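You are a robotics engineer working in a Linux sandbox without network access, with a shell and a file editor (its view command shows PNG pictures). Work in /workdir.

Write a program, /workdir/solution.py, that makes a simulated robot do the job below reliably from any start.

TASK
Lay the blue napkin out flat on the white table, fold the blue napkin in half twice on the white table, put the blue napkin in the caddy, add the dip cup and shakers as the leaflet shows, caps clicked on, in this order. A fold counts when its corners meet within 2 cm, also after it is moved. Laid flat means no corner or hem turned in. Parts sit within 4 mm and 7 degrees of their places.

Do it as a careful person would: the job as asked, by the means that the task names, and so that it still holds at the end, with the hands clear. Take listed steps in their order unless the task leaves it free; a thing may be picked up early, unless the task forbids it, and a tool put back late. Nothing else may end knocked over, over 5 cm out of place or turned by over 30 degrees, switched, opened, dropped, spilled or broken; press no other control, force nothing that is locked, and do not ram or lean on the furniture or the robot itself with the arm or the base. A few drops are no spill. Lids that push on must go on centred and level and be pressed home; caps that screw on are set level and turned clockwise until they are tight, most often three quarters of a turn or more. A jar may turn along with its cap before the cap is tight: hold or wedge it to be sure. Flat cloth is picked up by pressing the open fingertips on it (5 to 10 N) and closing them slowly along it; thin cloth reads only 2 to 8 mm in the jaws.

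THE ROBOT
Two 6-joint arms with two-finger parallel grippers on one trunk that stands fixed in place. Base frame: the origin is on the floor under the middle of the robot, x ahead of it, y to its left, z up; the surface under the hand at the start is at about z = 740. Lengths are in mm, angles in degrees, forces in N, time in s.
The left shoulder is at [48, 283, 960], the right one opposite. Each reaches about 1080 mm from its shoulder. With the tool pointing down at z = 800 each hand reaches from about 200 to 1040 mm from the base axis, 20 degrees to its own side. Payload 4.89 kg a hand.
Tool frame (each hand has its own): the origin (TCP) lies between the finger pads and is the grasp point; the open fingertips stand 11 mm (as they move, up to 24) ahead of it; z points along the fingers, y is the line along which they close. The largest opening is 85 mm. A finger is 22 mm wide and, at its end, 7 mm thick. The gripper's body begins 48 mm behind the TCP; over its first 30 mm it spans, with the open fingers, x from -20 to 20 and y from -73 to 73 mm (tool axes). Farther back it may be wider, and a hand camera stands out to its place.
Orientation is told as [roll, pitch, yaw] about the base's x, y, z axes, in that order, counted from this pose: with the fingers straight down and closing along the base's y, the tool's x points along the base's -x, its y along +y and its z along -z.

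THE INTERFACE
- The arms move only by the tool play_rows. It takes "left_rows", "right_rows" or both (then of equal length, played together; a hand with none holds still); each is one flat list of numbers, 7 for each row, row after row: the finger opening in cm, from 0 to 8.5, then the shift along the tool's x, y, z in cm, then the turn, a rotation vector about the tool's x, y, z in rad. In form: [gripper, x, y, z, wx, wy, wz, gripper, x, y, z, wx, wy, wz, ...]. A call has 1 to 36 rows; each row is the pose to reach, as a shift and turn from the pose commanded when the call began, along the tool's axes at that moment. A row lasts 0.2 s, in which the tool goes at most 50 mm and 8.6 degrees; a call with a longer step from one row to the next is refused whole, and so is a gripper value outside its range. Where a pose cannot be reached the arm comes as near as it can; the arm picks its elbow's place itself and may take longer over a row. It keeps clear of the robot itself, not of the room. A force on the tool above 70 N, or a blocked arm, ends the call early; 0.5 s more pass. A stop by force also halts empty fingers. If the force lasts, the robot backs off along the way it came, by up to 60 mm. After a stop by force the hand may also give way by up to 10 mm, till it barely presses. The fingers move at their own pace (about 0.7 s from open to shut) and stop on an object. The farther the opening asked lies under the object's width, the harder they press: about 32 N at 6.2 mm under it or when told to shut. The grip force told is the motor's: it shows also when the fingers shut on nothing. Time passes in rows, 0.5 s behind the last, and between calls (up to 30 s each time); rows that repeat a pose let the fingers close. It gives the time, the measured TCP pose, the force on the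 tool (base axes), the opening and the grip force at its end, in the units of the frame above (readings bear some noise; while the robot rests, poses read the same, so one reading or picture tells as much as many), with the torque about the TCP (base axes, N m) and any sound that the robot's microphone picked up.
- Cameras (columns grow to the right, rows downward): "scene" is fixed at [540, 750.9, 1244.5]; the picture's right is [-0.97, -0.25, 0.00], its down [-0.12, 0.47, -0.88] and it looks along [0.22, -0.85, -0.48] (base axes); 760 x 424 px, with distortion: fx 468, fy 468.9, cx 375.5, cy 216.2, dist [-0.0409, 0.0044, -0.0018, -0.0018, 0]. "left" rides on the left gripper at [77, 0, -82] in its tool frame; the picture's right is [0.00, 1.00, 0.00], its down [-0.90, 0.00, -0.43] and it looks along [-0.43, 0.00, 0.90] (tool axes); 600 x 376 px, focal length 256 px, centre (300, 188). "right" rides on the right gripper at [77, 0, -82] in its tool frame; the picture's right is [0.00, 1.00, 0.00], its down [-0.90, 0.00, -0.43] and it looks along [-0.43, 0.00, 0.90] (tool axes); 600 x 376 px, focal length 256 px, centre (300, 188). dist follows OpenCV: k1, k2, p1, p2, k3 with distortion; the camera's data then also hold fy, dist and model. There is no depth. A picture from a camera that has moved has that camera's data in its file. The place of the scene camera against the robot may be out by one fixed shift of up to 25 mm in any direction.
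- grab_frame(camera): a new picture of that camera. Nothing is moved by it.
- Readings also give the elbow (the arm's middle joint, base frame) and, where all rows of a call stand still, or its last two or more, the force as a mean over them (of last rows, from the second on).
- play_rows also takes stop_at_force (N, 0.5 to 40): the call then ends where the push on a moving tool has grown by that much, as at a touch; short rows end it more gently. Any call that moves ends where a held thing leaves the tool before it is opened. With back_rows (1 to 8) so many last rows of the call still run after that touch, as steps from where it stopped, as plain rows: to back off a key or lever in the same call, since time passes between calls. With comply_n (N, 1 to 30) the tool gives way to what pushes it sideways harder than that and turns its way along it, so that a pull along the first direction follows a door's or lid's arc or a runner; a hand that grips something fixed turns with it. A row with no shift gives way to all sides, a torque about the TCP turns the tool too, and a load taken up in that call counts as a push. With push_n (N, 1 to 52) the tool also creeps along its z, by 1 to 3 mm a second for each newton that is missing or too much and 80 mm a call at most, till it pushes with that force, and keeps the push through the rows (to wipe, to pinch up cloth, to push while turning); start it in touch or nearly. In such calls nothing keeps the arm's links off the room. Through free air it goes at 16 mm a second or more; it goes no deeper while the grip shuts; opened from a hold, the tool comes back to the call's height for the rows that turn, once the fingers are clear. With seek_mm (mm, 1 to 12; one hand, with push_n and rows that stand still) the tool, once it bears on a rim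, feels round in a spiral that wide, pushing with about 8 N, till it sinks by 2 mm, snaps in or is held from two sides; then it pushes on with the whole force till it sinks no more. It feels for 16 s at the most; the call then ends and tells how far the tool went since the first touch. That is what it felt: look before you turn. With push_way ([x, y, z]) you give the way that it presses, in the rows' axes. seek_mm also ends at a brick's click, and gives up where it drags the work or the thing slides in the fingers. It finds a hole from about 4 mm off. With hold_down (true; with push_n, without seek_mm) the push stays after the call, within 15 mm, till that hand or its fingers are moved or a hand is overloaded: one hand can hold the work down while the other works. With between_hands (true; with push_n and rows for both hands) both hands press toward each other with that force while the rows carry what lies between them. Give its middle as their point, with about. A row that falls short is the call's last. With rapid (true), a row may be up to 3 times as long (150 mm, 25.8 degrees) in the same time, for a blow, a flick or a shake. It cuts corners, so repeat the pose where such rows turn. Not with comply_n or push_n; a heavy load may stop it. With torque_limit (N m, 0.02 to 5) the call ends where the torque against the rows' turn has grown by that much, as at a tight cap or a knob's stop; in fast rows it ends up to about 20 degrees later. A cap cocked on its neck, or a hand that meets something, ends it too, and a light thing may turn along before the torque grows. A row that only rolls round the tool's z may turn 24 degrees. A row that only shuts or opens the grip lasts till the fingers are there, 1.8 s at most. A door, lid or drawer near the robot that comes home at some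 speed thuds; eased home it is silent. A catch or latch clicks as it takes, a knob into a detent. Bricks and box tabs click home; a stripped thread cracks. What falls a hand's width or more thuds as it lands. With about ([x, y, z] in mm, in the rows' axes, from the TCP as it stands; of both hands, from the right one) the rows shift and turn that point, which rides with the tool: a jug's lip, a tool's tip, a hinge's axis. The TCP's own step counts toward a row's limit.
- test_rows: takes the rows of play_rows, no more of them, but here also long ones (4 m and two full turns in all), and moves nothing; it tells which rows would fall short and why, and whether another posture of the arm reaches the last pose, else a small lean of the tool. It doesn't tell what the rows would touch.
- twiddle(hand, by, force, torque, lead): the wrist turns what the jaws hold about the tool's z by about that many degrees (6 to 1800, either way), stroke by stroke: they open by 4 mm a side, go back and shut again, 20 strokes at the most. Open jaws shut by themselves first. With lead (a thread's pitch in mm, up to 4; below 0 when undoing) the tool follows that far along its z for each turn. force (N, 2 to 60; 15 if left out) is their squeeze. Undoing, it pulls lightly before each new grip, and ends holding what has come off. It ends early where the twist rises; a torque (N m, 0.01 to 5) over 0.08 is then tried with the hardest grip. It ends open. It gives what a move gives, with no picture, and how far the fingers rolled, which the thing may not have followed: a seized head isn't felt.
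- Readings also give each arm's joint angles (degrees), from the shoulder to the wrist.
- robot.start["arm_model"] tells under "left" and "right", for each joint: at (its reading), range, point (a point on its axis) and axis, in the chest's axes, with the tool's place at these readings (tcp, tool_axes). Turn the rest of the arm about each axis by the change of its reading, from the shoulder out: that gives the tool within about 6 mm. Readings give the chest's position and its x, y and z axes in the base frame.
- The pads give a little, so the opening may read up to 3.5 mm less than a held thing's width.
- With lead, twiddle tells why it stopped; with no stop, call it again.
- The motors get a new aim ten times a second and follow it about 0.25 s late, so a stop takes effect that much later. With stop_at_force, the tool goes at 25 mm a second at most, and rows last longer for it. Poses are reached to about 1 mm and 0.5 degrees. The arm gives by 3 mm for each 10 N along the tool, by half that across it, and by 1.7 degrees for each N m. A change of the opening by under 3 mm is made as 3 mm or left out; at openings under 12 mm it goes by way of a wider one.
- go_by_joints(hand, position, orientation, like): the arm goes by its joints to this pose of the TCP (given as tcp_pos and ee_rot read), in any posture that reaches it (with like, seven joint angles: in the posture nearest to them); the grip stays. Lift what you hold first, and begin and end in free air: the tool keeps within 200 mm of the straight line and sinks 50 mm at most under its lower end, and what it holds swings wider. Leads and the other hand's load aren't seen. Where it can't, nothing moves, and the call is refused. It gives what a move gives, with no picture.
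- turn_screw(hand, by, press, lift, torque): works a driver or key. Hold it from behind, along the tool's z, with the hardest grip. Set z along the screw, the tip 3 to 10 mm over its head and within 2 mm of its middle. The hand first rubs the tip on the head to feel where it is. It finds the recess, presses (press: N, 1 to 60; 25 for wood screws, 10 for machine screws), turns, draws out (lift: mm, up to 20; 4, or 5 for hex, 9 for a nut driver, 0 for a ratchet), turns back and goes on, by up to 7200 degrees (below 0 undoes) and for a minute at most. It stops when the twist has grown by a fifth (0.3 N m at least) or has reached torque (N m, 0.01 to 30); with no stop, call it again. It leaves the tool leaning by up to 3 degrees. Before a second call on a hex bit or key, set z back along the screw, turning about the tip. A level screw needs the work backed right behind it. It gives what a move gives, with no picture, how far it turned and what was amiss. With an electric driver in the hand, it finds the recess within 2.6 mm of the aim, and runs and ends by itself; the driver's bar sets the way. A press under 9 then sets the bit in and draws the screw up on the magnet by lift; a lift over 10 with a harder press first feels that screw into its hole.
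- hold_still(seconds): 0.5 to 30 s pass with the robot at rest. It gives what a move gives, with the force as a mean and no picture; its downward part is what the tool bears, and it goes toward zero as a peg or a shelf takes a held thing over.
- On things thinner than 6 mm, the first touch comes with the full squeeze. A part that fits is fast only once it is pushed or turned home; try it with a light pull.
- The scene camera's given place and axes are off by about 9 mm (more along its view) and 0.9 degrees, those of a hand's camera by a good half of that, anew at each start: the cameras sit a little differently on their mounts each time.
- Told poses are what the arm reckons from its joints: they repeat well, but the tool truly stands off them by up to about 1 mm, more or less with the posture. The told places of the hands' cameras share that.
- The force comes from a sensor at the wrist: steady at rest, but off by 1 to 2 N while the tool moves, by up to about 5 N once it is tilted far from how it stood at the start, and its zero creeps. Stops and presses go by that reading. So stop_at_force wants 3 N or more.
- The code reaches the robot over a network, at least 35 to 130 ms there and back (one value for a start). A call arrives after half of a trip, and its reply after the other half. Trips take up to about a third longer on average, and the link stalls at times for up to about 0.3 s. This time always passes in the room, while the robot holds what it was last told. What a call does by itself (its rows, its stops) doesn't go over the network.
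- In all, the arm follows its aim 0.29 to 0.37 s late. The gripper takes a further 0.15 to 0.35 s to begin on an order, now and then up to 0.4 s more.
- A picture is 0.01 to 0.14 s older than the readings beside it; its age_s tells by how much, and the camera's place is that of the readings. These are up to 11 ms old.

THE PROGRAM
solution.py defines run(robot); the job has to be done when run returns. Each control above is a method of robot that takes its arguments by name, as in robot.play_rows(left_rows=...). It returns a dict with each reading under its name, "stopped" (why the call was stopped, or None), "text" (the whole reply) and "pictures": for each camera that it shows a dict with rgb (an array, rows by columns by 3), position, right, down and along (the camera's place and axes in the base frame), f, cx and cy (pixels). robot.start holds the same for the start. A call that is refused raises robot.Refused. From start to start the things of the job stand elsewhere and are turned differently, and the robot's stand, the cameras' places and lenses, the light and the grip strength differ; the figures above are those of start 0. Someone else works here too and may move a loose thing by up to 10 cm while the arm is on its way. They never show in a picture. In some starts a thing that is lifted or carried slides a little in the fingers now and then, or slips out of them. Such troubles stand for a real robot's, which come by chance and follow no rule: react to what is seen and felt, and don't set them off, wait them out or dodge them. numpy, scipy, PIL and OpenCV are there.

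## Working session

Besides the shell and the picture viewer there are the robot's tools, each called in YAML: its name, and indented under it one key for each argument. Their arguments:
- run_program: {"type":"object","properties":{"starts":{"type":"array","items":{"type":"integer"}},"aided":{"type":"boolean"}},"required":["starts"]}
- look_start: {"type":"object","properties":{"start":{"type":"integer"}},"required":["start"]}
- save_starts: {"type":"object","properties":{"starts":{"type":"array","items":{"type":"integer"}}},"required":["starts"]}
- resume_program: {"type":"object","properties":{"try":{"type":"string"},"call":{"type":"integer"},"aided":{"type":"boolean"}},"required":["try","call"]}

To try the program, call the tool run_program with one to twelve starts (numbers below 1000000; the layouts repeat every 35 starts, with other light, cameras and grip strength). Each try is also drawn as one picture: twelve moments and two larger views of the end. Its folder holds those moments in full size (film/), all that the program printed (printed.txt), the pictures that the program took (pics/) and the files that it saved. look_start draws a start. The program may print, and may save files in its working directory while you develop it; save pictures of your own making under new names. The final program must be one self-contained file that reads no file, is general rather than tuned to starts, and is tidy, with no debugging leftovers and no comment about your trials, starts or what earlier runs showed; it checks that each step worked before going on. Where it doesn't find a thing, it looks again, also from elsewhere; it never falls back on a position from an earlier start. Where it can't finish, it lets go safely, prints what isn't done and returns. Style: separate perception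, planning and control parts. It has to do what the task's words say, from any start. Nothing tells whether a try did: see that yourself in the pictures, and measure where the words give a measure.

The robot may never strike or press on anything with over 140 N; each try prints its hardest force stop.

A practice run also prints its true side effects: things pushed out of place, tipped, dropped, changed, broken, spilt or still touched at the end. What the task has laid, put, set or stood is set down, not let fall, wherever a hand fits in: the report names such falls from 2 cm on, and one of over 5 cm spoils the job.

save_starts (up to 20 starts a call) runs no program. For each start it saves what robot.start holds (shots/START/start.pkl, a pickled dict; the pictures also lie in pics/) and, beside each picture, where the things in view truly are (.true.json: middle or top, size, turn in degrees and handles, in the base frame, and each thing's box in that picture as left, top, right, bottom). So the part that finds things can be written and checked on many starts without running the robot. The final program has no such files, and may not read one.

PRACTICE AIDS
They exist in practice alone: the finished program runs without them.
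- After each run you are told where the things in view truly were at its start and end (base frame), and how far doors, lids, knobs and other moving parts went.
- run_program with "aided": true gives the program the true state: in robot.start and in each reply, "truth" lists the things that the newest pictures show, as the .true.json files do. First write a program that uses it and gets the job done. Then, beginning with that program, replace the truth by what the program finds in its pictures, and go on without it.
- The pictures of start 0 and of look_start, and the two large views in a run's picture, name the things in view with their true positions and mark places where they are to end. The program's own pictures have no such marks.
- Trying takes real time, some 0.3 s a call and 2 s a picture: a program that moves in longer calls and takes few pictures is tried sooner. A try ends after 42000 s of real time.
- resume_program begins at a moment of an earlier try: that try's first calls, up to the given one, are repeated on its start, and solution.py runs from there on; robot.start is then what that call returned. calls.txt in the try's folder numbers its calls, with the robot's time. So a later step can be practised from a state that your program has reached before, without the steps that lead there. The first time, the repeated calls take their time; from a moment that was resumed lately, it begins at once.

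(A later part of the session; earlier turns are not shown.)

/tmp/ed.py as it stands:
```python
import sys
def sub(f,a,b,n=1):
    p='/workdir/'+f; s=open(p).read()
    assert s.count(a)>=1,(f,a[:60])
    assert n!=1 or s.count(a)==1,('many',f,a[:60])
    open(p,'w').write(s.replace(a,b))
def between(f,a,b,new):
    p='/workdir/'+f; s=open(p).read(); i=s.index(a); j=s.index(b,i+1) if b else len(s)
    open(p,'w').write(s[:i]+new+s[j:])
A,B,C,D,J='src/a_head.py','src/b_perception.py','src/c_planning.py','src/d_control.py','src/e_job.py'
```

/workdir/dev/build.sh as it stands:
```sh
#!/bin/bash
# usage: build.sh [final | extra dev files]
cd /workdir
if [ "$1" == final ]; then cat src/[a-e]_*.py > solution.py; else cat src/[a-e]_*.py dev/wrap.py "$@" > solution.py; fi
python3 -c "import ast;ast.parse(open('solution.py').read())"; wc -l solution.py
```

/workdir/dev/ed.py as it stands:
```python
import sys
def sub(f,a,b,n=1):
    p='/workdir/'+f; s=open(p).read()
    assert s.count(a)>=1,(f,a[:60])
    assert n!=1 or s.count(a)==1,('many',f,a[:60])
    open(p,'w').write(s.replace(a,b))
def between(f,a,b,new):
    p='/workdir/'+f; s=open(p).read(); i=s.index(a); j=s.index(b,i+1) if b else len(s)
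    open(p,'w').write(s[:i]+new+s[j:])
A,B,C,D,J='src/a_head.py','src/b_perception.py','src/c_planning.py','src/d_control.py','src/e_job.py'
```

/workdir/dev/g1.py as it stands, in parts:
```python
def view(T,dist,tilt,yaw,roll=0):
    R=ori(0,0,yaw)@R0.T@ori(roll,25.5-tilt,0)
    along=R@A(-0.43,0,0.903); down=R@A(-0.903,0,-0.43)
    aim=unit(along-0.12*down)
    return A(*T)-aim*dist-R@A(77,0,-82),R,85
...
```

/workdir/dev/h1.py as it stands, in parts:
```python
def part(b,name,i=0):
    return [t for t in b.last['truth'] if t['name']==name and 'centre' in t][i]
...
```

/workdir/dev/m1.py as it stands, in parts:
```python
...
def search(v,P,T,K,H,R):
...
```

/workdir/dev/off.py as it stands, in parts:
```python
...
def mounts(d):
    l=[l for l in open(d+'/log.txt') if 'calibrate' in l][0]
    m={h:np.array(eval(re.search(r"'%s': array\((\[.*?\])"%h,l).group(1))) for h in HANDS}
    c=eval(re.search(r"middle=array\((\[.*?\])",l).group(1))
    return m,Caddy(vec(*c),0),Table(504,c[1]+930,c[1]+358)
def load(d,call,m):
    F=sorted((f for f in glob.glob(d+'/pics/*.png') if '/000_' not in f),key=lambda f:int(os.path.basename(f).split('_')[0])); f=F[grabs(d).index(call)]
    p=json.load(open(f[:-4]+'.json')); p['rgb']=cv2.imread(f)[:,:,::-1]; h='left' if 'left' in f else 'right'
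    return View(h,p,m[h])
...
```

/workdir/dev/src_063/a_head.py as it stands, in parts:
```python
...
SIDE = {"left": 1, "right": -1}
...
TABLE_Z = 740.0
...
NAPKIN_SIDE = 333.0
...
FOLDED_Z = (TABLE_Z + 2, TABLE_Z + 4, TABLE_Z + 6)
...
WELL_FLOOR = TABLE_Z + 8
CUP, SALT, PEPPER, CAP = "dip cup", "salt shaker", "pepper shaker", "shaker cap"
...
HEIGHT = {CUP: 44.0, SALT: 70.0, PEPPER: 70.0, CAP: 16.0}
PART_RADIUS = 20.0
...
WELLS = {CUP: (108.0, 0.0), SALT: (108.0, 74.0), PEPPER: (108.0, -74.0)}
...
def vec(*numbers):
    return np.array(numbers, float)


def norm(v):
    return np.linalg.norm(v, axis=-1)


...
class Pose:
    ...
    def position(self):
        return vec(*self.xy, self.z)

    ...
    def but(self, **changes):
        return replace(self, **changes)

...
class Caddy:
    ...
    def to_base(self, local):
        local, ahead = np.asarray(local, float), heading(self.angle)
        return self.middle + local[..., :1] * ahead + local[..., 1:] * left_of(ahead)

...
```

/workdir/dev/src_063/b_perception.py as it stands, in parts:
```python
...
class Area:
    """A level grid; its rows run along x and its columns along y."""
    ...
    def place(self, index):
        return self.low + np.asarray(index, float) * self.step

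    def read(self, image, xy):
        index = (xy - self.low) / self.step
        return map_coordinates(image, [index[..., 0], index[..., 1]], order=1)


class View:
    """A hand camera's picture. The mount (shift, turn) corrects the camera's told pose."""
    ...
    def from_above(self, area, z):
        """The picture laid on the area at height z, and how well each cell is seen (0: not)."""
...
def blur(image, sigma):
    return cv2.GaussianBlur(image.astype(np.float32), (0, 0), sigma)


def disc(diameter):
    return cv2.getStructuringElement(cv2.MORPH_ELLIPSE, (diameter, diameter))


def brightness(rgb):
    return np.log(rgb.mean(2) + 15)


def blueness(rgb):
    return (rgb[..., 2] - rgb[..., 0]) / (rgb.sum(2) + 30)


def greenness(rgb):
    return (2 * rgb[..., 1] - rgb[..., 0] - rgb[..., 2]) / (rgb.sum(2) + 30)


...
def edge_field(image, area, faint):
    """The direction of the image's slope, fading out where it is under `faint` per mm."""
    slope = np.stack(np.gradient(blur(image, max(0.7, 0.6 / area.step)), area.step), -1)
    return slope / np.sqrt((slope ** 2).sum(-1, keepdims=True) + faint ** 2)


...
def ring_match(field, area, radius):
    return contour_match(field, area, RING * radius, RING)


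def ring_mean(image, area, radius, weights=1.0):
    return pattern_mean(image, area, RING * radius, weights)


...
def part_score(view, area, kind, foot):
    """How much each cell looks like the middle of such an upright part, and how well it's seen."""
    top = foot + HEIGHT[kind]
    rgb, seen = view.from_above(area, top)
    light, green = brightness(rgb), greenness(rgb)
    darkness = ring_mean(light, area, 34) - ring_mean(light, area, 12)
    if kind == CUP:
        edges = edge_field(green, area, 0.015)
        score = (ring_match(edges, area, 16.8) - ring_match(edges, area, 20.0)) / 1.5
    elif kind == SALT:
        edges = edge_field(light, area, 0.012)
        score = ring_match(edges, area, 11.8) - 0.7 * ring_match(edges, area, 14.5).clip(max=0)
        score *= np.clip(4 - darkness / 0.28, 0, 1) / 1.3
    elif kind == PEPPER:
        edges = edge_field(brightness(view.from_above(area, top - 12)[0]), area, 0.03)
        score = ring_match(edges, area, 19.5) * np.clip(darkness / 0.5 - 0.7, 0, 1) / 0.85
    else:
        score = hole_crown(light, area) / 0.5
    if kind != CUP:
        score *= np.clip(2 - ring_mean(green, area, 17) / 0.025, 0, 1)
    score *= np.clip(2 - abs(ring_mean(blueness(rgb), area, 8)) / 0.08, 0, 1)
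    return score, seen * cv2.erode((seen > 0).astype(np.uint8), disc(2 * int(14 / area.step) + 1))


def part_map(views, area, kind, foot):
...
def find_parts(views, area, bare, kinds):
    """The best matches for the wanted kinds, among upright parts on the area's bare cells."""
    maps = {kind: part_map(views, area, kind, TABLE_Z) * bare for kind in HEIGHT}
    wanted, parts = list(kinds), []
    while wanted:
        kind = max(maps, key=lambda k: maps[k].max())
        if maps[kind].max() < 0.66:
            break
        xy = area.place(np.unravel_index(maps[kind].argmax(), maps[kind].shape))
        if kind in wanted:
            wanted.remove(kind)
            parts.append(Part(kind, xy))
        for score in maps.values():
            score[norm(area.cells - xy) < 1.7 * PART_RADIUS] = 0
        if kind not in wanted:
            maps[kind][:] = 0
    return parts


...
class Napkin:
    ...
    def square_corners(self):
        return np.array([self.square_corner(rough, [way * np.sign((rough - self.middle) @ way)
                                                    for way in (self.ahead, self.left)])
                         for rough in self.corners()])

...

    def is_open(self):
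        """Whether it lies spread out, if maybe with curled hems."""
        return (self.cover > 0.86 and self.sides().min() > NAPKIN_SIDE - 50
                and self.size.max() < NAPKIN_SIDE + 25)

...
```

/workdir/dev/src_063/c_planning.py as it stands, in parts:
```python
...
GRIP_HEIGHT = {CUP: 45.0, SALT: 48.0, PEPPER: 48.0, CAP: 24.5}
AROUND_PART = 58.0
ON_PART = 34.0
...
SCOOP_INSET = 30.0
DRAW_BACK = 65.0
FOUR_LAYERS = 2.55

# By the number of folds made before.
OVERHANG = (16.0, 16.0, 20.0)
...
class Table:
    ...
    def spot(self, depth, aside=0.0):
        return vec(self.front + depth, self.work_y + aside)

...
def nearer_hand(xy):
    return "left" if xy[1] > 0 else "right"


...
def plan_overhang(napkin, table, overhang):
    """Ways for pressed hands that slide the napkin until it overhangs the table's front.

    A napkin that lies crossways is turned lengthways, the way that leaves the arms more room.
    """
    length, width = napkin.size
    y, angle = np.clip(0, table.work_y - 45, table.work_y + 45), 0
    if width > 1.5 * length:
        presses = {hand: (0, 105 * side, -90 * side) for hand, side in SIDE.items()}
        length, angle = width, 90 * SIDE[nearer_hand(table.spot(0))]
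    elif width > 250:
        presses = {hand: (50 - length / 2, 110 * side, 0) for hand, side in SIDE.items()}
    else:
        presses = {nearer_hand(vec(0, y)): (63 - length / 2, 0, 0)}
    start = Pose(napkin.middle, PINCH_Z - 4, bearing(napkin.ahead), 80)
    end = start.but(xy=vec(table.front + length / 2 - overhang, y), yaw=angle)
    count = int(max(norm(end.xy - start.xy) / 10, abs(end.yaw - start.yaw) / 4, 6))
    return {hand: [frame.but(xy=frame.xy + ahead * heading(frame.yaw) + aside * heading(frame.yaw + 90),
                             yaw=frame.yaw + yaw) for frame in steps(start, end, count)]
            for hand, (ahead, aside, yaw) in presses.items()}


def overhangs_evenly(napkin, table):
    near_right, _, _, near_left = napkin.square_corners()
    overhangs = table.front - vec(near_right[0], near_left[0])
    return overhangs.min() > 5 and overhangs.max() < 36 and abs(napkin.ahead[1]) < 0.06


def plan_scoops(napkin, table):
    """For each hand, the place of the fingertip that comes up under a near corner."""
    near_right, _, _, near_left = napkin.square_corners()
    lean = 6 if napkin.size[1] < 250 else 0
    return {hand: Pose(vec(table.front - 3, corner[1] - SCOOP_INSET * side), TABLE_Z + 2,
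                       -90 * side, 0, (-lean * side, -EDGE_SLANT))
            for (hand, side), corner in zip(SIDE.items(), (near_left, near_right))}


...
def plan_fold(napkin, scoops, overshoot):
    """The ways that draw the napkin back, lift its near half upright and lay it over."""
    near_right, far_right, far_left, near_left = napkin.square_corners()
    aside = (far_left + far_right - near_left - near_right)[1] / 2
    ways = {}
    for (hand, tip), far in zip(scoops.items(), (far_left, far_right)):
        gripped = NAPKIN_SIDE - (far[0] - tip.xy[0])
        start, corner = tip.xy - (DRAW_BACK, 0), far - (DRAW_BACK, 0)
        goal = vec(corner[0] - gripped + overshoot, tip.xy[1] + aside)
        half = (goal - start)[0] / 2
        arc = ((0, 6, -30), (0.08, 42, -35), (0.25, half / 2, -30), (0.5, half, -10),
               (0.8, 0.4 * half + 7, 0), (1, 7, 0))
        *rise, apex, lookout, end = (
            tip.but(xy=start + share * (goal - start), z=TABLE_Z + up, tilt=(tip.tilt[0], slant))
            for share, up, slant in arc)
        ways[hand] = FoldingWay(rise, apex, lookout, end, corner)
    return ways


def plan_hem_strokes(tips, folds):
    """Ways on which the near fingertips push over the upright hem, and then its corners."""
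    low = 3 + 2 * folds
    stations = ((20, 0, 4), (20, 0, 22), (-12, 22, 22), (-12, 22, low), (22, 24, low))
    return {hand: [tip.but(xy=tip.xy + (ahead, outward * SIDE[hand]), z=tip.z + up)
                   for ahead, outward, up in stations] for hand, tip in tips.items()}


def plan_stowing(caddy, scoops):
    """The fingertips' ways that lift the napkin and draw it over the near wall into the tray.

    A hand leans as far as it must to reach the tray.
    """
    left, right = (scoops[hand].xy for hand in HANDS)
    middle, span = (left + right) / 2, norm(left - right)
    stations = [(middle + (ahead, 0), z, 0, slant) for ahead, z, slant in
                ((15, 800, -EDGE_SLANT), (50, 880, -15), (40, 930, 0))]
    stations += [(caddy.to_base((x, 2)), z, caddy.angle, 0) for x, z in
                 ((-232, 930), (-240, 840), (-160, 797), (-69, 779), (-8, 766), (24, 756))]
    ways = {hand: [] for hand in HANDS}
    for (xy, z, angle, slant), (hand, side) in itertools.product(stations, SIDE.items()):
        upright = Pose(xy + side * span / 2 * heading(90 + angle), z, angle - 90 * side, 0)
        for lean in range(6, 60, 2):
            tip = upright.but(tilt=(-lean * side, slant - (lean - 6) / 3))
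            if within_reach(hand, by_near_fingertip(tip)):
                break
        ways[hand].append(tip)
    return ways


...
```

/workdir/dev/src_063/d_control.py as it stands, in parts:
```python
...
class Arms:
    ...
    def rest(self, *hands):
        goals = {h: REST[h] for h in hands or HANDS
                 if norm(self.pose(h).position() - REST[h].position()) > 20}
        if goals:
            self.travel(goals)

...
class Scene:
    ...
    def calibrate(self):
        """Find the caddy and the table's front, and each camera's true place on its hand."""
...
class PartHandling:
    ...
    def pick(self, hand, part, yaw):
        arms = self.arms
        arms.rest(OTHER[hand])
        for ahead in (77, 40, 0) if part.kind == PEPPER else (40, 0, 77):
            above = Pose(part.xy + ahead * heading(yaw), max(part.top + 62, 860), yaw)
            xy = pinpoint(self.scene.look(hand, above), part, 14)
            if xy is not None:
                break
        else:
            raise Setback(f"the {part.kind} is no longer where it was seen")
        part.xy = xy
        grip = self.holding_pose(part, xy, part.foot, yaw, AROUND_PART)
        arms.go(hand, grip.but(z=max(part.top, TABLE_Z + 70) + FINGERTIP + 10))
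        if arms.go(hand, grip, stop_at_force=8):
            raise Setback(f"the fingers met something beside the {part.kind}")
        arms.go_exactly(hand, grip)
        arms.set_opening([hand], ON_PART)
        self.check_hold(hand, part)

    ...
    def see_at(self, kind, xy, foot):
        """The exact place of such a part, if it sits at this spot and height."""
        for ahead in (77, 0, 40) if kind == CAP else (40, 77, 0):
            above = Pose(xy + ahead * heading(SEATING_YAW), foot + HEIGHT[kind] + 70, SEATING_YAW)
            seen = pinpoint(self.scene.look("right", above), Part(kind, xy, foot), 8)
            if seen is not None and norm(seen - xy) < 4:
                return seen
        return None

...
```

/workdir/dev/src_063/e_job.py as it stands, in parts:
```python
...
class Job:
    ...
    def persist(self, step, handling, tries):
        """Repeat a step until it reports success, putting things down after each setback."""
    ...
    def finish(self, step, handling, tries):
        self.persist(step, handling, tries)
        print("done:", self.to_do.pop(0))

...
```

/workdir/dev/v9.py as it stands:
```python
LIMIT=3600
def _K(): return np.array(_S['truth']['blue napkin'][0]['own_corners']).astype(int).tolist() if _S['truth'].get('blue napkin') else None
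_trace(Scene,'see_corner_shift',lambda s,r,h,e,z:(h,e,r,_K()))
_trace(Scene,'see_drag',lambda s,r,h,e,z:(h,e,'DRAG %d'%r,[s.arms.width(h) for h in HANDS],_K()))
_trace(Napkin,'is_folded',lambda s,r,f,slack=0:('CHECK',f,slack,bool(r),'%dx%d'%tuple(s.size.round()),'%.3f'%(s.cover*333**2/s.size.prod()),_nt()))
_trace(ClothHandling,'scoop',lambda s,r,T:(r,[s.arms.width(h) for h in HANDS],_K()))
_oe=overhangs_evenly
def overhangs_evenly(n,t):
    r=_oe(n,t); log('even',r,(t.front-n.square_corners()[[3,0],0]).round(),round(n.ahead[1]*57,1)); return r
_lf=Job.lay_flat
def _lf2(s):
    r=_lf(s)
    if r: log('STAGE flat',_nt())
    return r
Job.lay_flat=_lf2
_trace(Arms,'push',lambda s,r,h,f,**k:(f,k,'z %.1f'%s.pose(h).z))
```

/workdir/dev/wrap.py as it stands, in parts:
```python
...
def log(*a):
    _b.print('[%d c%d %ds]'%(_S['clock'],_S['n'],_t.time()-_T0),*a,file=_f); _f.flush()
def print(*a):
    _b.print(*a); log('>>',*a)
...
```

View /workdir/dev/a.jpg

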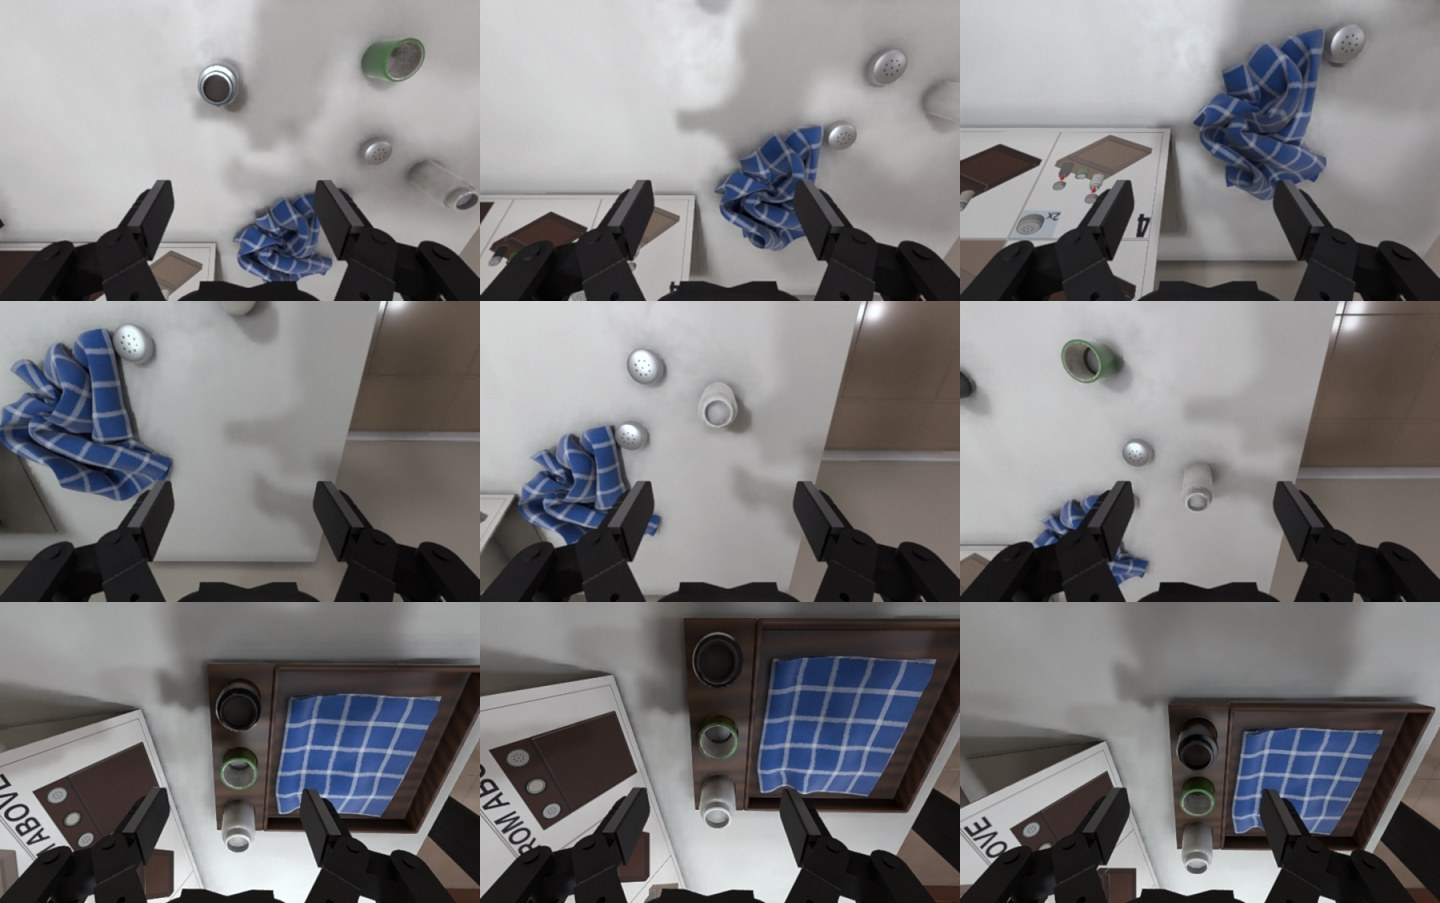

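```bash
cd /workdir; ls runs/063_start142/pics | head -5; ls shots | tr '\n' ' '; ls shots/0 shots/0/pics; python3 -c "
import json;t=json.load(open('shots/0/pics/000_scene.true.json'));print(str(t)[:700])"; for p in $(ls runs | cut -c1-3 | uniq); do echo -n "$p:$(grep -l see_parts runs/${p}_*/log.txt 2>/dev/null | wc -l) "; done; ls dev/*.py | tr '\n' ' '
```

```text
000_left.json
000_left.png
000_right.json
000_right.png
000_scene.json
0 1 10 11 12 13 14 15 16 17 18 19 2 20 21 22 23 24 25 26 27 28 29 3 30 31 32 33 34 4 5 6 7 8 9 shots/0:
pics
start.pkl

shots/0/pics:
000_left.json
000_left.png
000_left.true.json
000_right.json
000_right.png
000_right.true.json
000_scene.json
000_scene.png
000_scene.true.json
{'time_s': 0.0, 'things': [{'name': 'blue napkin', 'centre': [830.0, 210.0, 758.0], 'corners': [[920.0, 301.0, 755.0], [721.0, 273.0, 751.0], [730.0, 156.0, 755.0], [926.0, 158.0, 741.0]], 'top_z': 801.0, 'own_corners': [[736.0, 257.0, 741.0], [730.0, 156.0, 755.0], [926.0, 158.0, 741.0], [888.0, 310.0, 741.0]], 'lies_open': 0.26, 'box': [195, 253, 351, 339]}, {'name': 'white table', 'top': [820.0, -55.0, 740.0], 'size': [626.0, 1240.0], 'yaw': 0.0}, {'name': 'caddy', 'top': [657.0, -365.0, 745.0], 'size': [204.0, 204.0], 'yaw': -90.0}, {'name': 'salt shaker', 'centre': [685.0, 131.0, 775.0], 'size': [40.0, 40.0, 70.0], 'yaw': -175.0, 'tilt': 0, 'foot_top_z': [740.0, 810.0], 'box': [370, 247
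002:0 004:0 005:0 006:0 007:0 008:0 009:0 010:0 011:0 012:0 013:0 014:0 015:0 016:0 017:0 018:0 019:0 020:0 021:0 022:0 023:0 024:0 025:8 026:9 027:0 028:0 029:0 030:0 031:9 032:0 033:12 034:0 035:6 036:0 037:12 038:12 039:0 040:0 041:0 042:0 043:0 044:0 045:0 046:0 047:0 048:0 049:0 050:12 051:0 052:0 053:0 054:0 055:0 056:12 057:12 058:0 059:0 060:0 061:12 062:12 063:12 dev/cal.py dev/cor.py dev/cv.py dev/cyc.py dev/e1.py dev/e2.py dev/e3.py dev/e4.py dev/e5.py dev/e6.py dev/e7.py dev/ed.py dev/el.py dev/el2.py dev/f1.py dev/f10.py dev/f11.py dev/f12.py dev/f2.py dev/f3.py dev/f4.py dev/f5.py dev/f6.py dev/f7.py dev/f8.py dev/f9.py dev/fake.py dev/fs.py dev/g1.py dev/gz.py dev/h1.py dev/hs.py dev/i1.py dev/i2.py dev/i3.py dev/i4.py dev/j1.py dev/j10.py dev/j2.py dev/j3.py dev/j4.py dev/j5.py dev/j6.py dev/j7.py dev/j8.py dev/j9.py dev/k1.py dev/kk.py dev/leaf.py dev/leaf2.py dev/lib.py dev/m1.py dev/m2.py dev/mont.py dev/off.py dev/p1.py dev/pic.py dev/pp.py dev/reg.py dev/rel.py dev/sg.py dev/sh.py dev/sheet.py dev/sm.py dev/st.py dev/stg.py dev/stg3.py dev/su.py dev/sum.py dev/t.py dev/t1.py dev/t2.py dev/t3.py dev/t4.py dev/t5.py dev/top.py dev/tt.py dev/v1.py dev/v2.py dev/v3.py dev/v4.py dev/v5.py dev/v6.py dev/v7.py dev/v8.py dev/v9.py dev/wrap.py 
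```

```bash
cd /workdir; cat > dev/ds.py <<'E'
exec(open('/workdir/dev/off.py').read())
def truth(n):
    T={}
    for c in ('scene','left','right'):
        for t in json.load(open('/workdir/shots/%d/pics/000_%s.true.json'%(n%35,c)))['things']:
            if t['name'] in HEIGHT: T[(t['name'],tuple(t['centre'][:2]))]=1
    return [(k,vec(*p)) for k,p in T]
def scans(d):
    m,c,t=mounts(d); out=[]
    for f in sorted((f for f in glob.glob(d+'/pics/*left.json') if '/000_' not in f),key=lambda f:int(os.path.basename(f).split('_')[0])):
        p=json.load(open(f))
        if abs(p['position'][2]-997)<6 and abs(p['right'][1])>0.99 and abs(p['along'][2]+0.9)<0.03:
            p['rgb']=cv2.imread(f[:-4]+'png')[:,:,::-1]; out.append(View('left',p,m['left']))
            if len(out)==6: break
    return out,t
def runs(pres):
    for pre in pres:
        for d in sorted(glob.glob('/workdir/runs/%s_*'%pre)):
            try: V,t=scans(d)
            except Exception as e: continue
            if len(V)==6: yield d,V,t,truth(int(d.split('start')[-1]))
E
cat > /tmp/t.py <<'E'
exec(open('/workdir/dev/ds.py').read())
rows=[]
def feats(v,area):
    rgb,seen=v.from_above(area,810); light=brightness(rgb); green=greenness(rgb)
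    white=np.log(np.quantile(v.grey,0.75)+15)
    e=edge_field(light,area,0.012)
    neck=ring_match(e,area,11.8); outer=ring_match(e,area,14.5)
    sil=ring_match(edge_field(brightness(v.from_above(area,798)[0]),area,0.03),area,19.5)
    mouth=white-ring_mean(light,area,7); dark=ring_mean(light,area,34)-ring_mean(light,area,12)
    w=seen*cv2.erode((seen>0).astype(np.uint8),disc(29))
    return np.array([neck,outer,sil,mouth,dark,ring_mean(green,area,17),ring_mean(blueness(rgb),area,8)]),w
out=[]
for d,V,t,T in runs(sys.argv[1:]):
    area=Area((504,t.work_y-70),(950,t.left_end))
    F,W=map(np.array,zip(*(feats(v,area) for v in V)))
    F=F.astype(np.float16); out.append((d,T,area.low,t.work_y,F,W.astype(np.float16)))
    pickle.dump(out[-1],open('/tmp/ds_%s.pkl'%d.split('/')[-1],'wb'))
    out.pop()
E
(python3 /tmp/t.py 063 062 061 057 > /tmp/o1 2>&1 &); python3 /tmp/t.py 056 050 038 037; sleep 5; cat /tmp/o1; ls /tmp/ds_* | wc -l; du -sh /tmp/ds_063_start142.pkl; df -h /tmp | tail -1
```

```text
96
27M	/tmp/ds_063_start142.pkl
/dev/vda        252G   11G   71G  14% /
```

```bash
cd /workdir; cat > /tmp/t2.py <<'E'
exec(open('/workdir/dev/off.py').read())
def gate(F): return np.clip(2-F[5]/0.025,0,1)*np.clip(2-abs(F[6])/0.08,0,1)
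S={'old':lambda F:F[2]*np.clip(F[4]/0.5-0.7,0,1)/0.85*gate(F),
   'neck':lambda F:(F[0]-0.7*F[1].clip(max=0))/1.3*np.clip(F[3]/0.4-0.5,0,1)*gate(F),
   'neck0':lambda F:F[0]*np.clip(F[3]/0.4-0.5,0,1)*gate(F),
   'sum':lambda F:(F[0]+F[2])/2/0.8*np.clip(F[3]/0.4-0.5,0,1)*gate(F)}
R={k:[] for k in S}; TF=[]
for f in sorted(glob.glob('/tmp/ds_*.pkl')):
    d,T,low,wy,F,W=pickle.load(open(f,'rb')); F=F.astype(np.float32); W=W.astype(np.float32)
    area=Area(low,low+F.shape[2:]); p=[xy for k,xy in T if k==PEPPER][0]; near=norm(area.cells-p)<6
    bare=~((area.cells[...,0]>847)&(area.cells[...,1]<wy+135))
    if not near.any(): continue
    i=W[:,near].max(1).argmax(); TF.append([F[i,k][near].max() for k in range(5)])
    for k,fn in S.items():
        sc=np.array([blur(cv2.dilate(fn(x),disc(5)),1.0) for x in F]); M=(sc*W).sum(0)/(W.sum(0)+1e-4)*bare
        far=norm(area.cells-p)>38; far2=far.copy()
        for kk,xy in T:
            if kk!=PEPPER: far2&=norm(area.cells-xy)>37
        R[k].append((M[near].max(),M[far].max(),M[far2].max(),d[-12:]))
print('true feats quantiles neck outer sil mouth dark\n',np.quantile(TF,[0,.03,.1,.5],axis=0).round(2).tolist())
for k,r in R.items():
    a=np.array([x[:3] for x in r]); print(k,'true',np.sort(a[:,0])[:8].round(2).tolist(),'false',np.sort(a[:,1])[-6:].round(2).tolist(),'false away',np.sort(a[:,2])[-6:].round(2).tolist(),'margin',[(round(x[0]-x[1],2),x[3]) for x in sorted(r,key=lambda x:x[0]-x[1])[:3]])
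E
python3 /tmp/t2.py
```

```text
true feats quantiles neck outer sil mouth dark
 [[0.25, 0.47, 0.59, 1.16, 0.78], [0.38, 0.5, 0.61, 1.18, 0.91], [0.46, 0.54, 0.71, 1.3, 1.03], [0.86, 0.68, 0.95, 1.55, 1.35]]
old true [0.44999998807907104, 0.47999998927116394, 0.7200000286102295, 0.7300000190734863, 0.7300000190734863, 0.7300000190734863, 0.7400000095367432, 0.7400000095367432] false [0.7799999713897705, 0.800000011920929, 0.8299999833106995, 0.8299999833106995, 0.8799999952316284, 0.8899999856948853] false away [0.47999998927116394, 0.5, 0.5099999904632568, 0.5099999904632568, 0.5099999904632568, 0.5299999713897705] margin [(np.float32(-0.35), '063_start142'), (np.float32(-0.16), '061_start107'), (np.float32(-0.01), '056_start107')]
neck true [0.27000001072883606, 0.33000001311302185, 0.3400000035762787, 0.36000001430511475, 0.36000001430511475, 0.3700000047683716, 0.3799999952316284, 0.3799999952316284] false [0.6499999761581421, 0.6499999761581421, 0.6499999761581421, 0.6499999761581421, 0.6600000262260437, 0.6600000262260437] false away [0.6299999952316284, 0.6399999856948853, 0.6499999761581421, 0.6499999761581421, 0.6499999761581421, 0.6499999761581421] margin [(np.float32(-0.29), '050_start122'), (np.float32(-0.28), '037_start120'), (np.float32(-0.27), '050_start125')]
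neck0 true [0.25999999046325684, 0.38999998569488525, 0.4300000071525574, 0.4399999976158142, 0.46000000834465027, 0.46000000834465027, 0.4699999988079071, 0.4699999988079071] false [0.8399999737739563, 0.8399999737739563, 0.8500000238418579, 0.8500000238418579, 0.8500000238418579, 0.8600000143051147] false away [0.8199999928474426, 0.8299999833106995, 0.8399999737739563, 0.8399999737739563, 0.8399999737739563, 0.8500000238418579] margin [(np.float32(-0.38), '050_start122'), (np.float32(-0.37), '037_start120'), (np.float32(-0.36), '050_start125')]
sum true [0.5899999737739563, 0.6399999856948853, 0.6399999856948853, 0.6499999761581421, 0.7799999713897705, 0.7900000214576721, 0.8199999928474426, 0.8399999737739563] false [0.8899999856948853, 0.8999999761581421, 0.9200000166893005, 0.9800000190734863, 0.9900000095367432, 1.0] false away [0.7300000190734863, 0.7300000190734863, 0.7300000190734863, 0.7400000095367432, 0.7400000095367432, 0.7699999809265137] margin [(np.float32(-0.36), '057_start120'), (np.float32(-0.34), '038_start120'), (np.float32(-0.33), '037_start120')]
```

```bash
cd /workdir; cat > /tmp/t3.py <<'E'
exec(open('/workdir/dev/off.py').read())
np.set_printoptions(precision=2)
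def gate(F): return np.clip(2-F[5]/0.025,0,1)*np.clip(2-abs(F[6])/0.08,0,1)
old=lambda F:F[2]*np.clip(F[4]/0.5-0.7,0,1)/0.85*gate(F)
new=lambda F:np.maximum(F[2]*np.clip(F[4]/0.5-0.7,0,1)/0.85, np.minimum(F[0],F[2]+0.3)*np.clip(F[3]/0.5-1.2,0,1))*gate(F)
nk=lambda F:F[0]*np.clip(F[3]/0.5-1.2,0,1)*gate(F)
r=[]
for f in sorted(glob.glob('/tmp/ds_*.pkl')):
    d,T,low,wy,F,W=pickle.load(open(f,'rb')); F=F.astype(np.float32); W=W.astype(np.float32)
    area=Area(low,low+F.shape[2:]); p=[xy for k,xy in T if k==PEPPER][0]; near=norm(area.cells-p)<6
    bare=~((area.cells[...,0]>847)&(area.cells[...,1]<wy+135))
    def M(fn): return (np.array([blur(cv2.dilate(fn(x),disc(5)),1.0) for x in F])*W).sum(0)/(W.sum(0)+1e-4)*bare
    far=np.ones_like(bare)
    for kk,xy in T: far&=norm(area.cells-xy)>37
    o,n,k=M(old),M(new),M(nk); j=np.unravel_index((k*far).argmax(),k.shape); i=W[:,j[0],j[1]].argmax()
    it=W[:,near].max(1).argmax(); jt=np.unravel_index((F[it,0]*near).argmax(),k.shape)
    r.append((d[-12:],o[near].max(),k[near].max(),n[near].max(),F[it,:,jt[0],jt[1]],k[j],area.place(j),F[i,:,j[0],j[1]],n[far].max()))
for x in sorted(r,key=lambda x:x[1])[:8]: print(x[0],np.array(x[1:4]),x[4])
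for x in sorted(r,key=lambda x:-x[5])[:6]: print('false',x[0],round(float(x[5]),2),x[6],x[7])
print(np.sort([x[3] for x in r])[:8],np.sort([x[8] for x in r])[-8:])
E
python3 /tmp/t3.py
```

```text
bash: 16619 Killed                     python3 /tmp/t3.py
```

```bash
cd /workdir; sed -i 's/F\[it,:,jt\[0\],jt\[1\]\]/F[it,:,jt[0],jt[1]].copy()/; s/F\[i,:,j\[0\],j\[1\]\]/F[i,:,j[0],j[1]].copy()/' /tmp/t3.py; python3 /tmp/t3.py
```

```text
050_start132 [0.45 0.84 0.71] [ 0.94  0.56  0.29  1.91  1.13 -0.02 -0.06]
063_start142 [0.48 0.89 0.73] [ 0.99  0.03  0.06  1.05  0.5   0.   -0.03]
037_start121 [0.72 0.93 0.83] [ 0.99  0.16  0.33  1.16  0.78  0.   -0.04]
038_start121 [0.73 0.93 0.87] [ 0.99  0.2   0.37  1.16  0.87  0.01 -0.04]
061_start107 [0.73 0.79 0.73] [ 0.91 -0.2   0.1   1.04  1.15  0.01 -0.03]
057_start121 [0.73 0.92 0.88] [ 0.98  0.24  0.34  1.18  0.81  0.   -0.03]
061_start121 [0.74 0.91 0.86] [ 0.99  0.11  0.37  1.16  0.91  0.01 -0.04]
062_start121 [0.74 0.9  0.88] [ 0.99  0.03  0.41  1.12  0.94  0.01 -0.04]
false 062_start110 0.79 [627.  148.5] [ 0.8   0.6   0.33  1.13  0.46 -0.01 -0.01]
false 056_start110 0.78 [626.  149.4] [ 0.78  0.59  0.29  1.14  0.46 -0.01 -0.  ]
false 061_start110 0.78 [627.  148.7] [ 0.78  0.59  0.31  1.13  0.45 -0.01 -0.01]
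false 050_start128 0.76 [632.  208.1] [ 0.67  0.6   0.24  1.11  0.37 -0.    0.01]
false 050_start129 0.7 [660.  300.6] [ 0.78  0.68  0.33  1.11  0.49 -0.01  0.01]
false 050_start131 0.69 [879.  199.3] [ 0.82  0.4   0.4   1.25  0.39 -0.06  0.07]
[0.71 0.73 0.73 0.83 0.86 0.86 0.87 0.87] [0.59 0.59 0.61 0.61 0.62 0.62 0.63 0.65]
```

```bash
cd /workdir; cat > /tmp/e2.py <<'E'
exec(open('/workdir/dev/ed.py').read())
between(B,'    elif kind == PEPPER:','    else:\n        score = hole_crown','''    elif kind == PEPPER:
        # A dark body on the pale table, or else a dark mouth in a lighter neck.
        edges = edge_field(brightness(view.from_above(area, top - 12)[0]), area, 0.03)
        body = ring_match(edges, area, 19.5)
        neck = ring_match(edge_field(light, area, 0.012), area, 11.8)
        mouth = np.log(np.quantile(view.grey, 0.75) + 15) - ring_mean(light, area, 7)
        if foot == TABLE_Z:
            neck = np.minimum(neck, body + 0.3)
        score = np.maximum(body * np.clip(darkness / 0.5 - 0.7, 0, 1) / 0.85,
                           neck * np.clip(mouth / 0.5 - 1.2, 0, 1))
''')
sub(B,'< 1.7 * PART_RADIUS','< 1.9 * PART_RADIUS')
E
python3 /tmp/e2.py; cat > dev/sp.py <<'E'
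exec(open('/workdir/dev/off.py').read())
from collections import defaultdict
R=defaultdict(list)
for d in sorted(glob.glob('/workdir/runs/06[123]_*')):
    m,c,t=mounts(d); L=open(d+'/log.txt').read().split('\n'); state=set()
    for l in L:
        g=re.search(r'see_caddy \[(.*?)\] (\S+)',l)
        if g: c=Caddy(vec(*map(float,g.group(1).split())),float(g.group(2)))
        g=re.search(r'\] (insert|TOUCH) (dip cup|salt shaker|pepper shaker|shaker cap)',l)
        if g: state.add(g.group(2))
        g=re.search(r' c(\d+) .*(SEATED -?\d+|pinpoint) (dip cup|salt shaker|pepper shaker)',l)
        if not g or CAP in state: continue
        v=load(d,int(g.group(1)),m); xy=c.to_base(WELLS[PEPPER])
        if v.hand!='right' or abs(v.position[0]-xy[0])>10 or norm(v.position[:2]-xy)>120: continue
        area=Area(xy-48,xy+48,0.5); s,seen=part_score(v,area,PEPPER,WELL_FLOOR); s*=(seen>0)&(norm(area.cells-xy)<8)
        p=area.place(np.unravel_index(s.argmax(),s.shape))
        R[PEPPER in state,int(round((v.position[1]-xy[1]+77)/19)*19)].append((round(float(s.max()),2),round(float(norm(p-xy)),1)))
for k in sorted(R): a=sorted(R[k]); print(k,len(a),a[:5] if k[0] else a[-4:],'maxerr',max(x[1] for x in a if x[0]>0.7) if a[-1][0]>0.7 else '')
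E
python3 dev/sp.py
```

```text
(False, 38) 1 [(0.47, 4.3)] maxerr 
(False, 76) 23 [(0.41, 5.2), (0.41, 6.5), (0.41, 7.2), (0.42, 4.5)] maxerr 
(False, 114) 23 [(-0.0, 67.9), (-0.0, 67.9), (-0.0, 67.9), (-0.0, 67.9)] maxerr 
(False, 133) 1 [(0.0, 67.9)] maxerr 
(False, 152) 33 [(0.0, 67.9), (-0.0, 67.9), (-0.0, 67.9), (0.0, 67.9)] maxerr 
(False, 190) 23 [(0.0, 67.9), (0.0, 67.9), (0.0, 67.9), (0.0, 67.9)] maxerr 
(True, -38) 3 [(0.96, 0.0), (0.97, 0.7), (0.97, 1.1)] maxerr 1.1
(True, -19) 2 [(0.96, 0.7), (0.98, 1.1)] maxerr 1.1
(True, 0) 23 [(0.83, 0.7), (0.86, 1.0), (0.9, 1.4), (0.91, 0.5), (0.91, 1.6)] maxerr 2.1
(True, 38) 23 [(0.63, 1.0), (0.7, 1.6), (0.72, 1.6), (0.76, 1.8), (0.77, 1.6)] maxerr 3.0
(True, 76) 14 [(0.46, 0.5), (0.57, 1.1), (0.63, 1.0), (0.69, 1.5), (0.71, 2.1)] maxerr 2.1
```

```bash
cd /workdir; for d in runs/063_*; do echo -n "${d: -3} "; grep -E "\] (push|insert|press_cap)|since the first|did not go" $d/log.txt | sed -E 's/^\[[^]]*\] +//; s/ tilt0//; s/note: play_rows the right tool went since the first touch//; s/insert (dip |shaker )?//; s/ shaker//; s/\{\}//; s/push 52.*//' | tr '\n' ' ' | tr -s ' '; echo; done; grep -B12 -A3 "did not go in" runs/063_start143/log.txt | cut -c1-160
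```

```text
104 cup err[0.2 0.4] z770 salt err[ 0.1 -0.5] z783 pepper err[-0.1 0.5] z783 cap err[ 0.2 -0.5] z817 press_cap 1 err[-0.1 -0.1] z816 cap err[0.2 0.5] z817 press_cap 2 err[0.5 0.3] z816 
134 cup err[-0.3 0.9] z770 salt err[0.4 0.8] z783 pepper err[-0.1 0.9] z783 cap err[-0.4 0.8] z817 press_cap 1 err[-0.6 1.1] z816 push 7 z 833.4 cap err[0.3 0.1] z817 press_cap 2 err[-0.5 2. ] z816 
135 cup err[ 0.5 -0.9] z770 salt err[-0.2 -0.9] z783 push 7 z 799.3 pepper err[ 0.2 -0. ] z783 cap err[-0.3 -1.9] z817 press_cap 1 err[-0.4 -1.1] z816 push 7 z 834.1 cap err[ 0.2 -1. ] z817 press_cap 2 err[-1.1 -0.6] z816 
136 push 7 z 792.8 cup err[0.4 1.1] z770 push 7 z 812.4 : [-0.3, -0.4, -16.5] push 10 {'seek_mm': 5} z 795.9 salt err[ 0.9 -0.4] z783 push 7 z 814.6 : [-0.5, 0.4, -16.3] push 10 {'seek_mm': 5} z 798.1 pepper err[ 0.6 -0.3] z783 
137 cup err[-0.4 1.1] z770 salt err[0.3 2.2] z783 pepper err[-0.1 1.3] z783 cap err[-0.7 2.3] z817 press_cap 1 err[-0.9 1.3] z816 cap err[0.1 1.2] z817 press_cap 2 err[-1.4 1.3] z816 
138 cup err[-0.7 0.5] z770 salt err[-0.3 1.5] z783 pepper err[0.2 1.5] z783 cap err[0.8 1.5] z817 press_cap 1 err[-0.1 1.2] z816 push 7 z 833.6 cap err[-0.5 0.4] z817 press_cap 2 err[0. 1.3] z816 
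139 cup err[-0.6 -0.5] z770 salt err[ 0.5 -1.7] z783 pepper err[ 0.2 -0.7] z783 cap err[ 0.3 -0.7] z817 press_cap 1 err[-0.7 -1.2] z816 push 7 z 834.2 cap err[-0.7 -0.9] z817 press_cap 2 err[-0.4 -0.9] z816 
140 push 7 z 797.9 cup err[ 0.1 -2.2] z770 salt err[ 1.3 -1.1] z783 push 7 z 797.2 pepper err[-0.2 0.1] z783 cap err[ 0.2 -1.3] z817 press_cap 1 err[ 0. -0.7] z816 push 7 z 834.6 cap err[-0.6 -0.2] z817 press_cap 2 err[-0.3 -1.7] z816 
141 cup err[0.3 0.4] z770 salt err[0.2 1.5] z783 pepper err[-0.5 1.5] z783 push 7 z 840.3 : [-1.0, -1.2, -9.1] push 10 {'seek_mm': 5} z 831.3 cap err[0.3 1.5] z816 cap err[-0.5 0.5] z817 press_cap 2 err[0.2 1.1] z816 
142 
143 push 7 z 800.6 >> trying again: the dip cup did not go in cup err[-1.1 1.1] z770 salt err[-0.2 -0. ] z783 pepper err[-0.9 1. ] z783 cap err[-0.1 0.1] z817 press_cap 1 err[-1.3 0.4] z816 push 7 z 834.3 cap err[-1. 1.1] z817 press_cap 2 err[-0.8 0.3] z816 
144 cup err[-0.2 -1.3] z770 salt err[-0. -0.4] z783 pepper err[-0.2 0.7] z783 cap err[-0.1 -0.3] z817 press_cap 1 err[-1.4 -0.3] z816 cap err[0.4 0.8] z817 press_cap 2 err[-0.9 -0. ] z816 
[500 c229 946s] scoop True [5.2, 4.9] [[647, -90, 748], [645, -85, 746], [641, -93, 742], [644, -88, 753]]
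[514 c233 1040s] lay_in_tray
[533 c243 1054s] napkin [ 655.6 -410.3] size [167. 166.] ang 0 sides [162. 161. 161. 163.] cover 0.243 TRUE open 0.25 top 759 K [[574, -494, 747], [575, -492, 7
[533 c243 1054s] is_folded CHECK 2 2 True 167x166 0.971 TRUE open 0.25 top 759 K [[574, -494, 747], [575, -492, 748], [576, -493, 749], [575, -493, 746]] near [
[533 c243 1054s] >> done: the napkin folded in the caddy
[547 c255 1071s] see_parts True 518.5597140844916 [('sha', 572, 269), ('dip', 668, 397), ('sha', 667, 268), ('pep', 552, 411), ('sal', 844, 279)]
[554 c257 1075s] pinpoint dip cup [667.5 397.8] err[-2.5 -0.2] z762 tilt0
[574 c265 1093s] set_down left dip cup [ 672.1 -146.4] 0 err[-1.9 -0.4] z762 tilt0
[584 c270 1100s] see_caddy [ 688.  -414.4] -0.01
[587 c272 1103s] pinpoint dip cup [ 673.5 -146.9] err[-0.5 -0.9] z762 tilt0
[606 c281 1122s] push 7 {} z 800.6
[617 c286 1132s] set_down right dip cup [ 672.1 -146.4] 90.0 err[-0.9 -1.4] z762 tilt0
[617 c286 1132s] >> trying again: the dip cup did not go in
[652 c311 1175s] see_parts True 518.5597140844916 [('sha', 667, 267), ('dip', 671, -144), ('pep', 551, 411), ('sha', 571, 268), ('sal', 844, 277)]
[674 c316 1189s] see_caddy [ 687.9 -414. ] 0.05
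[677 c318 1191s] pinpoint dip cup [ 672.1 -145.5] err[-0.9 -0.5] z762 tilt0
```

```bash
cd /workdir; cat > /tmp/e3.py <<'E'
exec(open('/workdir/dev/ed.py').read())
sub(B,'''    def is_open(self):''','''    def full_length(self):
        """Its length from near to far, with what may hang out of sight over the table's edge."""
        return max(self.size[0], NAPKIN_SIDE / (1 if self.size[0] > 250 else 2) - 2)

    def is_open(self):''')
sub(C,'''    length, width = napkin.size
    y, angle = np.clip(0, table.work_y - 45, table.work_y + 45), 0
    if width > 1.5 * length:
        presses = {hand: (0, 105 * side, -90 * side) for hand, side in SIDE.items()}
        length, angle = width, 90 * SIDE[nearer_hand(table.spot(0))]
''','''    length, width = napkin.size
    y, angle = np.clip(0, table.work_y - 45, table.work_y + 45), 0
    depth = napkin.full_length() - length / 2
    if width > 1.5 * length:
        presses = {hand: (0, 105 * side, -90 * side) for hand, side in SIDE.items()}
        depth, angle = width / 2, 90 * SIDE[nearer_hand(table.spot(0))]
''')
sub(C,'table.front + length / 2 - overhang','table.front + depth - overhang')
between(C,'def overhangs_evenly','def plan_scoops','''def overhangs_evenly(napkin, table):
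    near_right, far_right, far_left, near_left = napkin.square_corners()
    overhangs = vec(*(table.front - min(near[0], far[0] - napkin.full_length())
                      for near, far in ((near_right, far_right), (near_left, far_left))))
    return overhangs.min() > 5 and overhangs.max() < 36 and abs(napkin.ahead[1]) < 0.06


''')
sub(C,'''(0.8, 0.4 * half + 7, 0), (1, 7, 0))''','''(0.8, 0.4 * half + DROP, 0), (1, DROP, LEAN))''')
sub(C,'''DRAW_BACK = 65.0
''','''DRAW_BACK = 65.0
DROP = 7.0
LEAN = 0.0
''')
between(C,'    low = 3 + 2 * folds','def plan_stowing','''    low = FOLDED_Z[folds] + 8
    stations = ((13 + DROP, 0, TABLE_Z + 11), (13 + DROP, 0, low + 19), (DROP - 19, 22, low + 19),
                (DROP - 19, 22, low), (15 + DROP, 24, low))
    return {hand: [tip.but(xy=tip.xy + (ahead, outward * SIDE[hand]), z=z, tilt=(tip.tilt[0], 0))
                   for ahead, outward, z in stations] for hand, tip in tips.items()}


''')
sub(C,'''AROUND_PART = 58.0''','''LOOK_AHEAD = {CUP: (40, 0, 77), SALT: (40, 77, 0), PEPPER: (77, 40, 0), CAP: (40, 0, 77)}
AROUND_PART = 58.0''')
sub(D,'for ahead in (77, 40, 0) if part.kind == PEPPER else (40, 0, 77):','for ahead in LOOK_AHEAD[part.kind]:')
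sub(D,'for ahead in (77, 0, 40) if kind == CAP else (40, 77, 0):','for ahead in LOOK_AHEAD[kind]:')
E
python3 /tmp/e3.py; cat > dev/va.py <<'E'
LIMIT=1900
def variant(key):
    global DROP,LEAN,OVERSHOOT
    k=key%3
    DROP,LEAN,OVERSHOOT=((15,0,(-3,-4)),(25,0,(-9,-10)),(9,18,(2,1)))[k]
    log('VAR',k)
def _co(self):
    self.arms.rest(); self.scene.calibrate(); self.persist(self.clear_work_area,self.parts,8); self.finish(self.fold_and_stow,self.cloth,1)
Job.carry_out=_co
E
cat > dev/cz.py <<'E'
import sys,glob,re
import numpy as np
for pre in sys.argv[1:]:
  rows=[]
  for d in sorted(glob.glob('/workdir/runs/%s*'%pre)):
    o=''; var=''
    for l in open(d+'/log.txt'):
        if 'VAR' in l: var=l.split('VAR')[1].strip()
        g=re.search(r'CHECK (\d) (\d) (\w+) (\S+).* K (\[\[.*\]\]) near',l)
        if 'DRAG' in l: o+=' d'+re.search(r'DRAG (\S+)',l).group(1)
        if not g: continue
        f,sl=int(g.group(1)),int(g.group(2)); K=np.array(eval(g.group(5)),float)
        if f==0:
            near=np.argsort(K[:,0])[:2]; far=np.argsort(K[:,0])[2:]; near=near[np.argsort(-K[near,1])]; far=far[np.argsort(-K[far,1])]
        elif f==1 and sl==0: o+=' F1'+''.join('(%3d,%3d,z%2d)'%(*(K[a]-K[b])[:2],K[a,2]-740) for a,b in zip(near,far))
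        elif f==1: top=np.argsort(K[:,0])[:2]; bot=np.argsort(K[:,0])[2:]
        elif sl!=4: o+=' %s(%3d,%3d,z%2d) %2d/%2d'%('F2' if sl==0 else 'T',*((K[top].mean(0)-K[bot].mean(0))[:2]*[1 if sl==0 else -1,1]),K[:,2].max()-(740 if sl==0 else 745),np.linalg.norm(K[:,None]-K,axis=2).max(),np.linalg.norm(K[:,None,:2]-K[:,:2],axis=2).max())
    rows.append((var,d[-3:],o))
  for r in sorted(rows): print(*r)
E
python3 dev/cz.py 063; dev/build.sh dev/v9.py dev/va.py
```

```text
 104  d5 d5 F1( -2,  2,z16)( -5, -2,z 3) d0 d3 F2(  5,  2,z16) 19/13 T( -4,  4,z 6) 11/10
 134  d3 d0 F1( -3, -1,z 4)(  5, -2,z 4) d6 d8 F2(  6,  2,z 3) 11/11 T(  0,  0,z 6)  6/ 4
 135  d1 d-5 F1(  0, -3,z11)(  5, -4,z 9) d8 d-1 F2(  0,  3,z11) 11/ 5 T(  0, -1,z 4)  3/ 2
 136  d4 d2 F1( -1, -6,z 5)(  7,  2,z 4) d6 d6 F2( 10,  1,z 8) 13/12 T(  3, -2,z 4)  6/ 5
 137  d2 d2 F1( -2,  0,z 9)(  2, -2,z 4) d10 d8 d10 d8 d9 d8 F2(  4,  4,z 6)  8/ 7 T( -4, -1,z 7) 10/ 9
 138  d2 d5 F1(  1,  1,z 5)( -3,  6,z 9) d14 d2 F2(  1,  2,z 5)  6/ 6 T( -2,  0,z 8)  8/ 6
 139  d0 d8 F1(  6, -9,z 6)( -5, -1,z11) d3 d1 F2( -2, -7,z19) 22/13 T( -5, -1,z12) 11/ 9
 140  d16 d8 d3 d2 F1( -1, -2,z15)(  2,  1,z 1) d7 d2 F2( -2,  0,z18) 18/ 6 T(  0,  4,z 9) 10/ 6
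 141  d0 d0 F1( -8,  5,z 6)( -4,  0,z 4) d9 d6 F2( -2,  0,z 9)  9/ 7 T( -7, -5,z10) 20/20
 142  d2 d6
 143  d2 d-4 F1( -4, -3,z10)(  4, -1,z 3) d5 d4 F2(  5, -1,z13) 13/ 8 T(  1, -1,z 4)  3/ 2
 144  d5 d4 F1( -1,  0,z 6)( -3, -5,z 9) d8 d7 F2(  3,  5,z13) 16/12 T(  0,  1,z 4) 10/10
2040 solution.py
```

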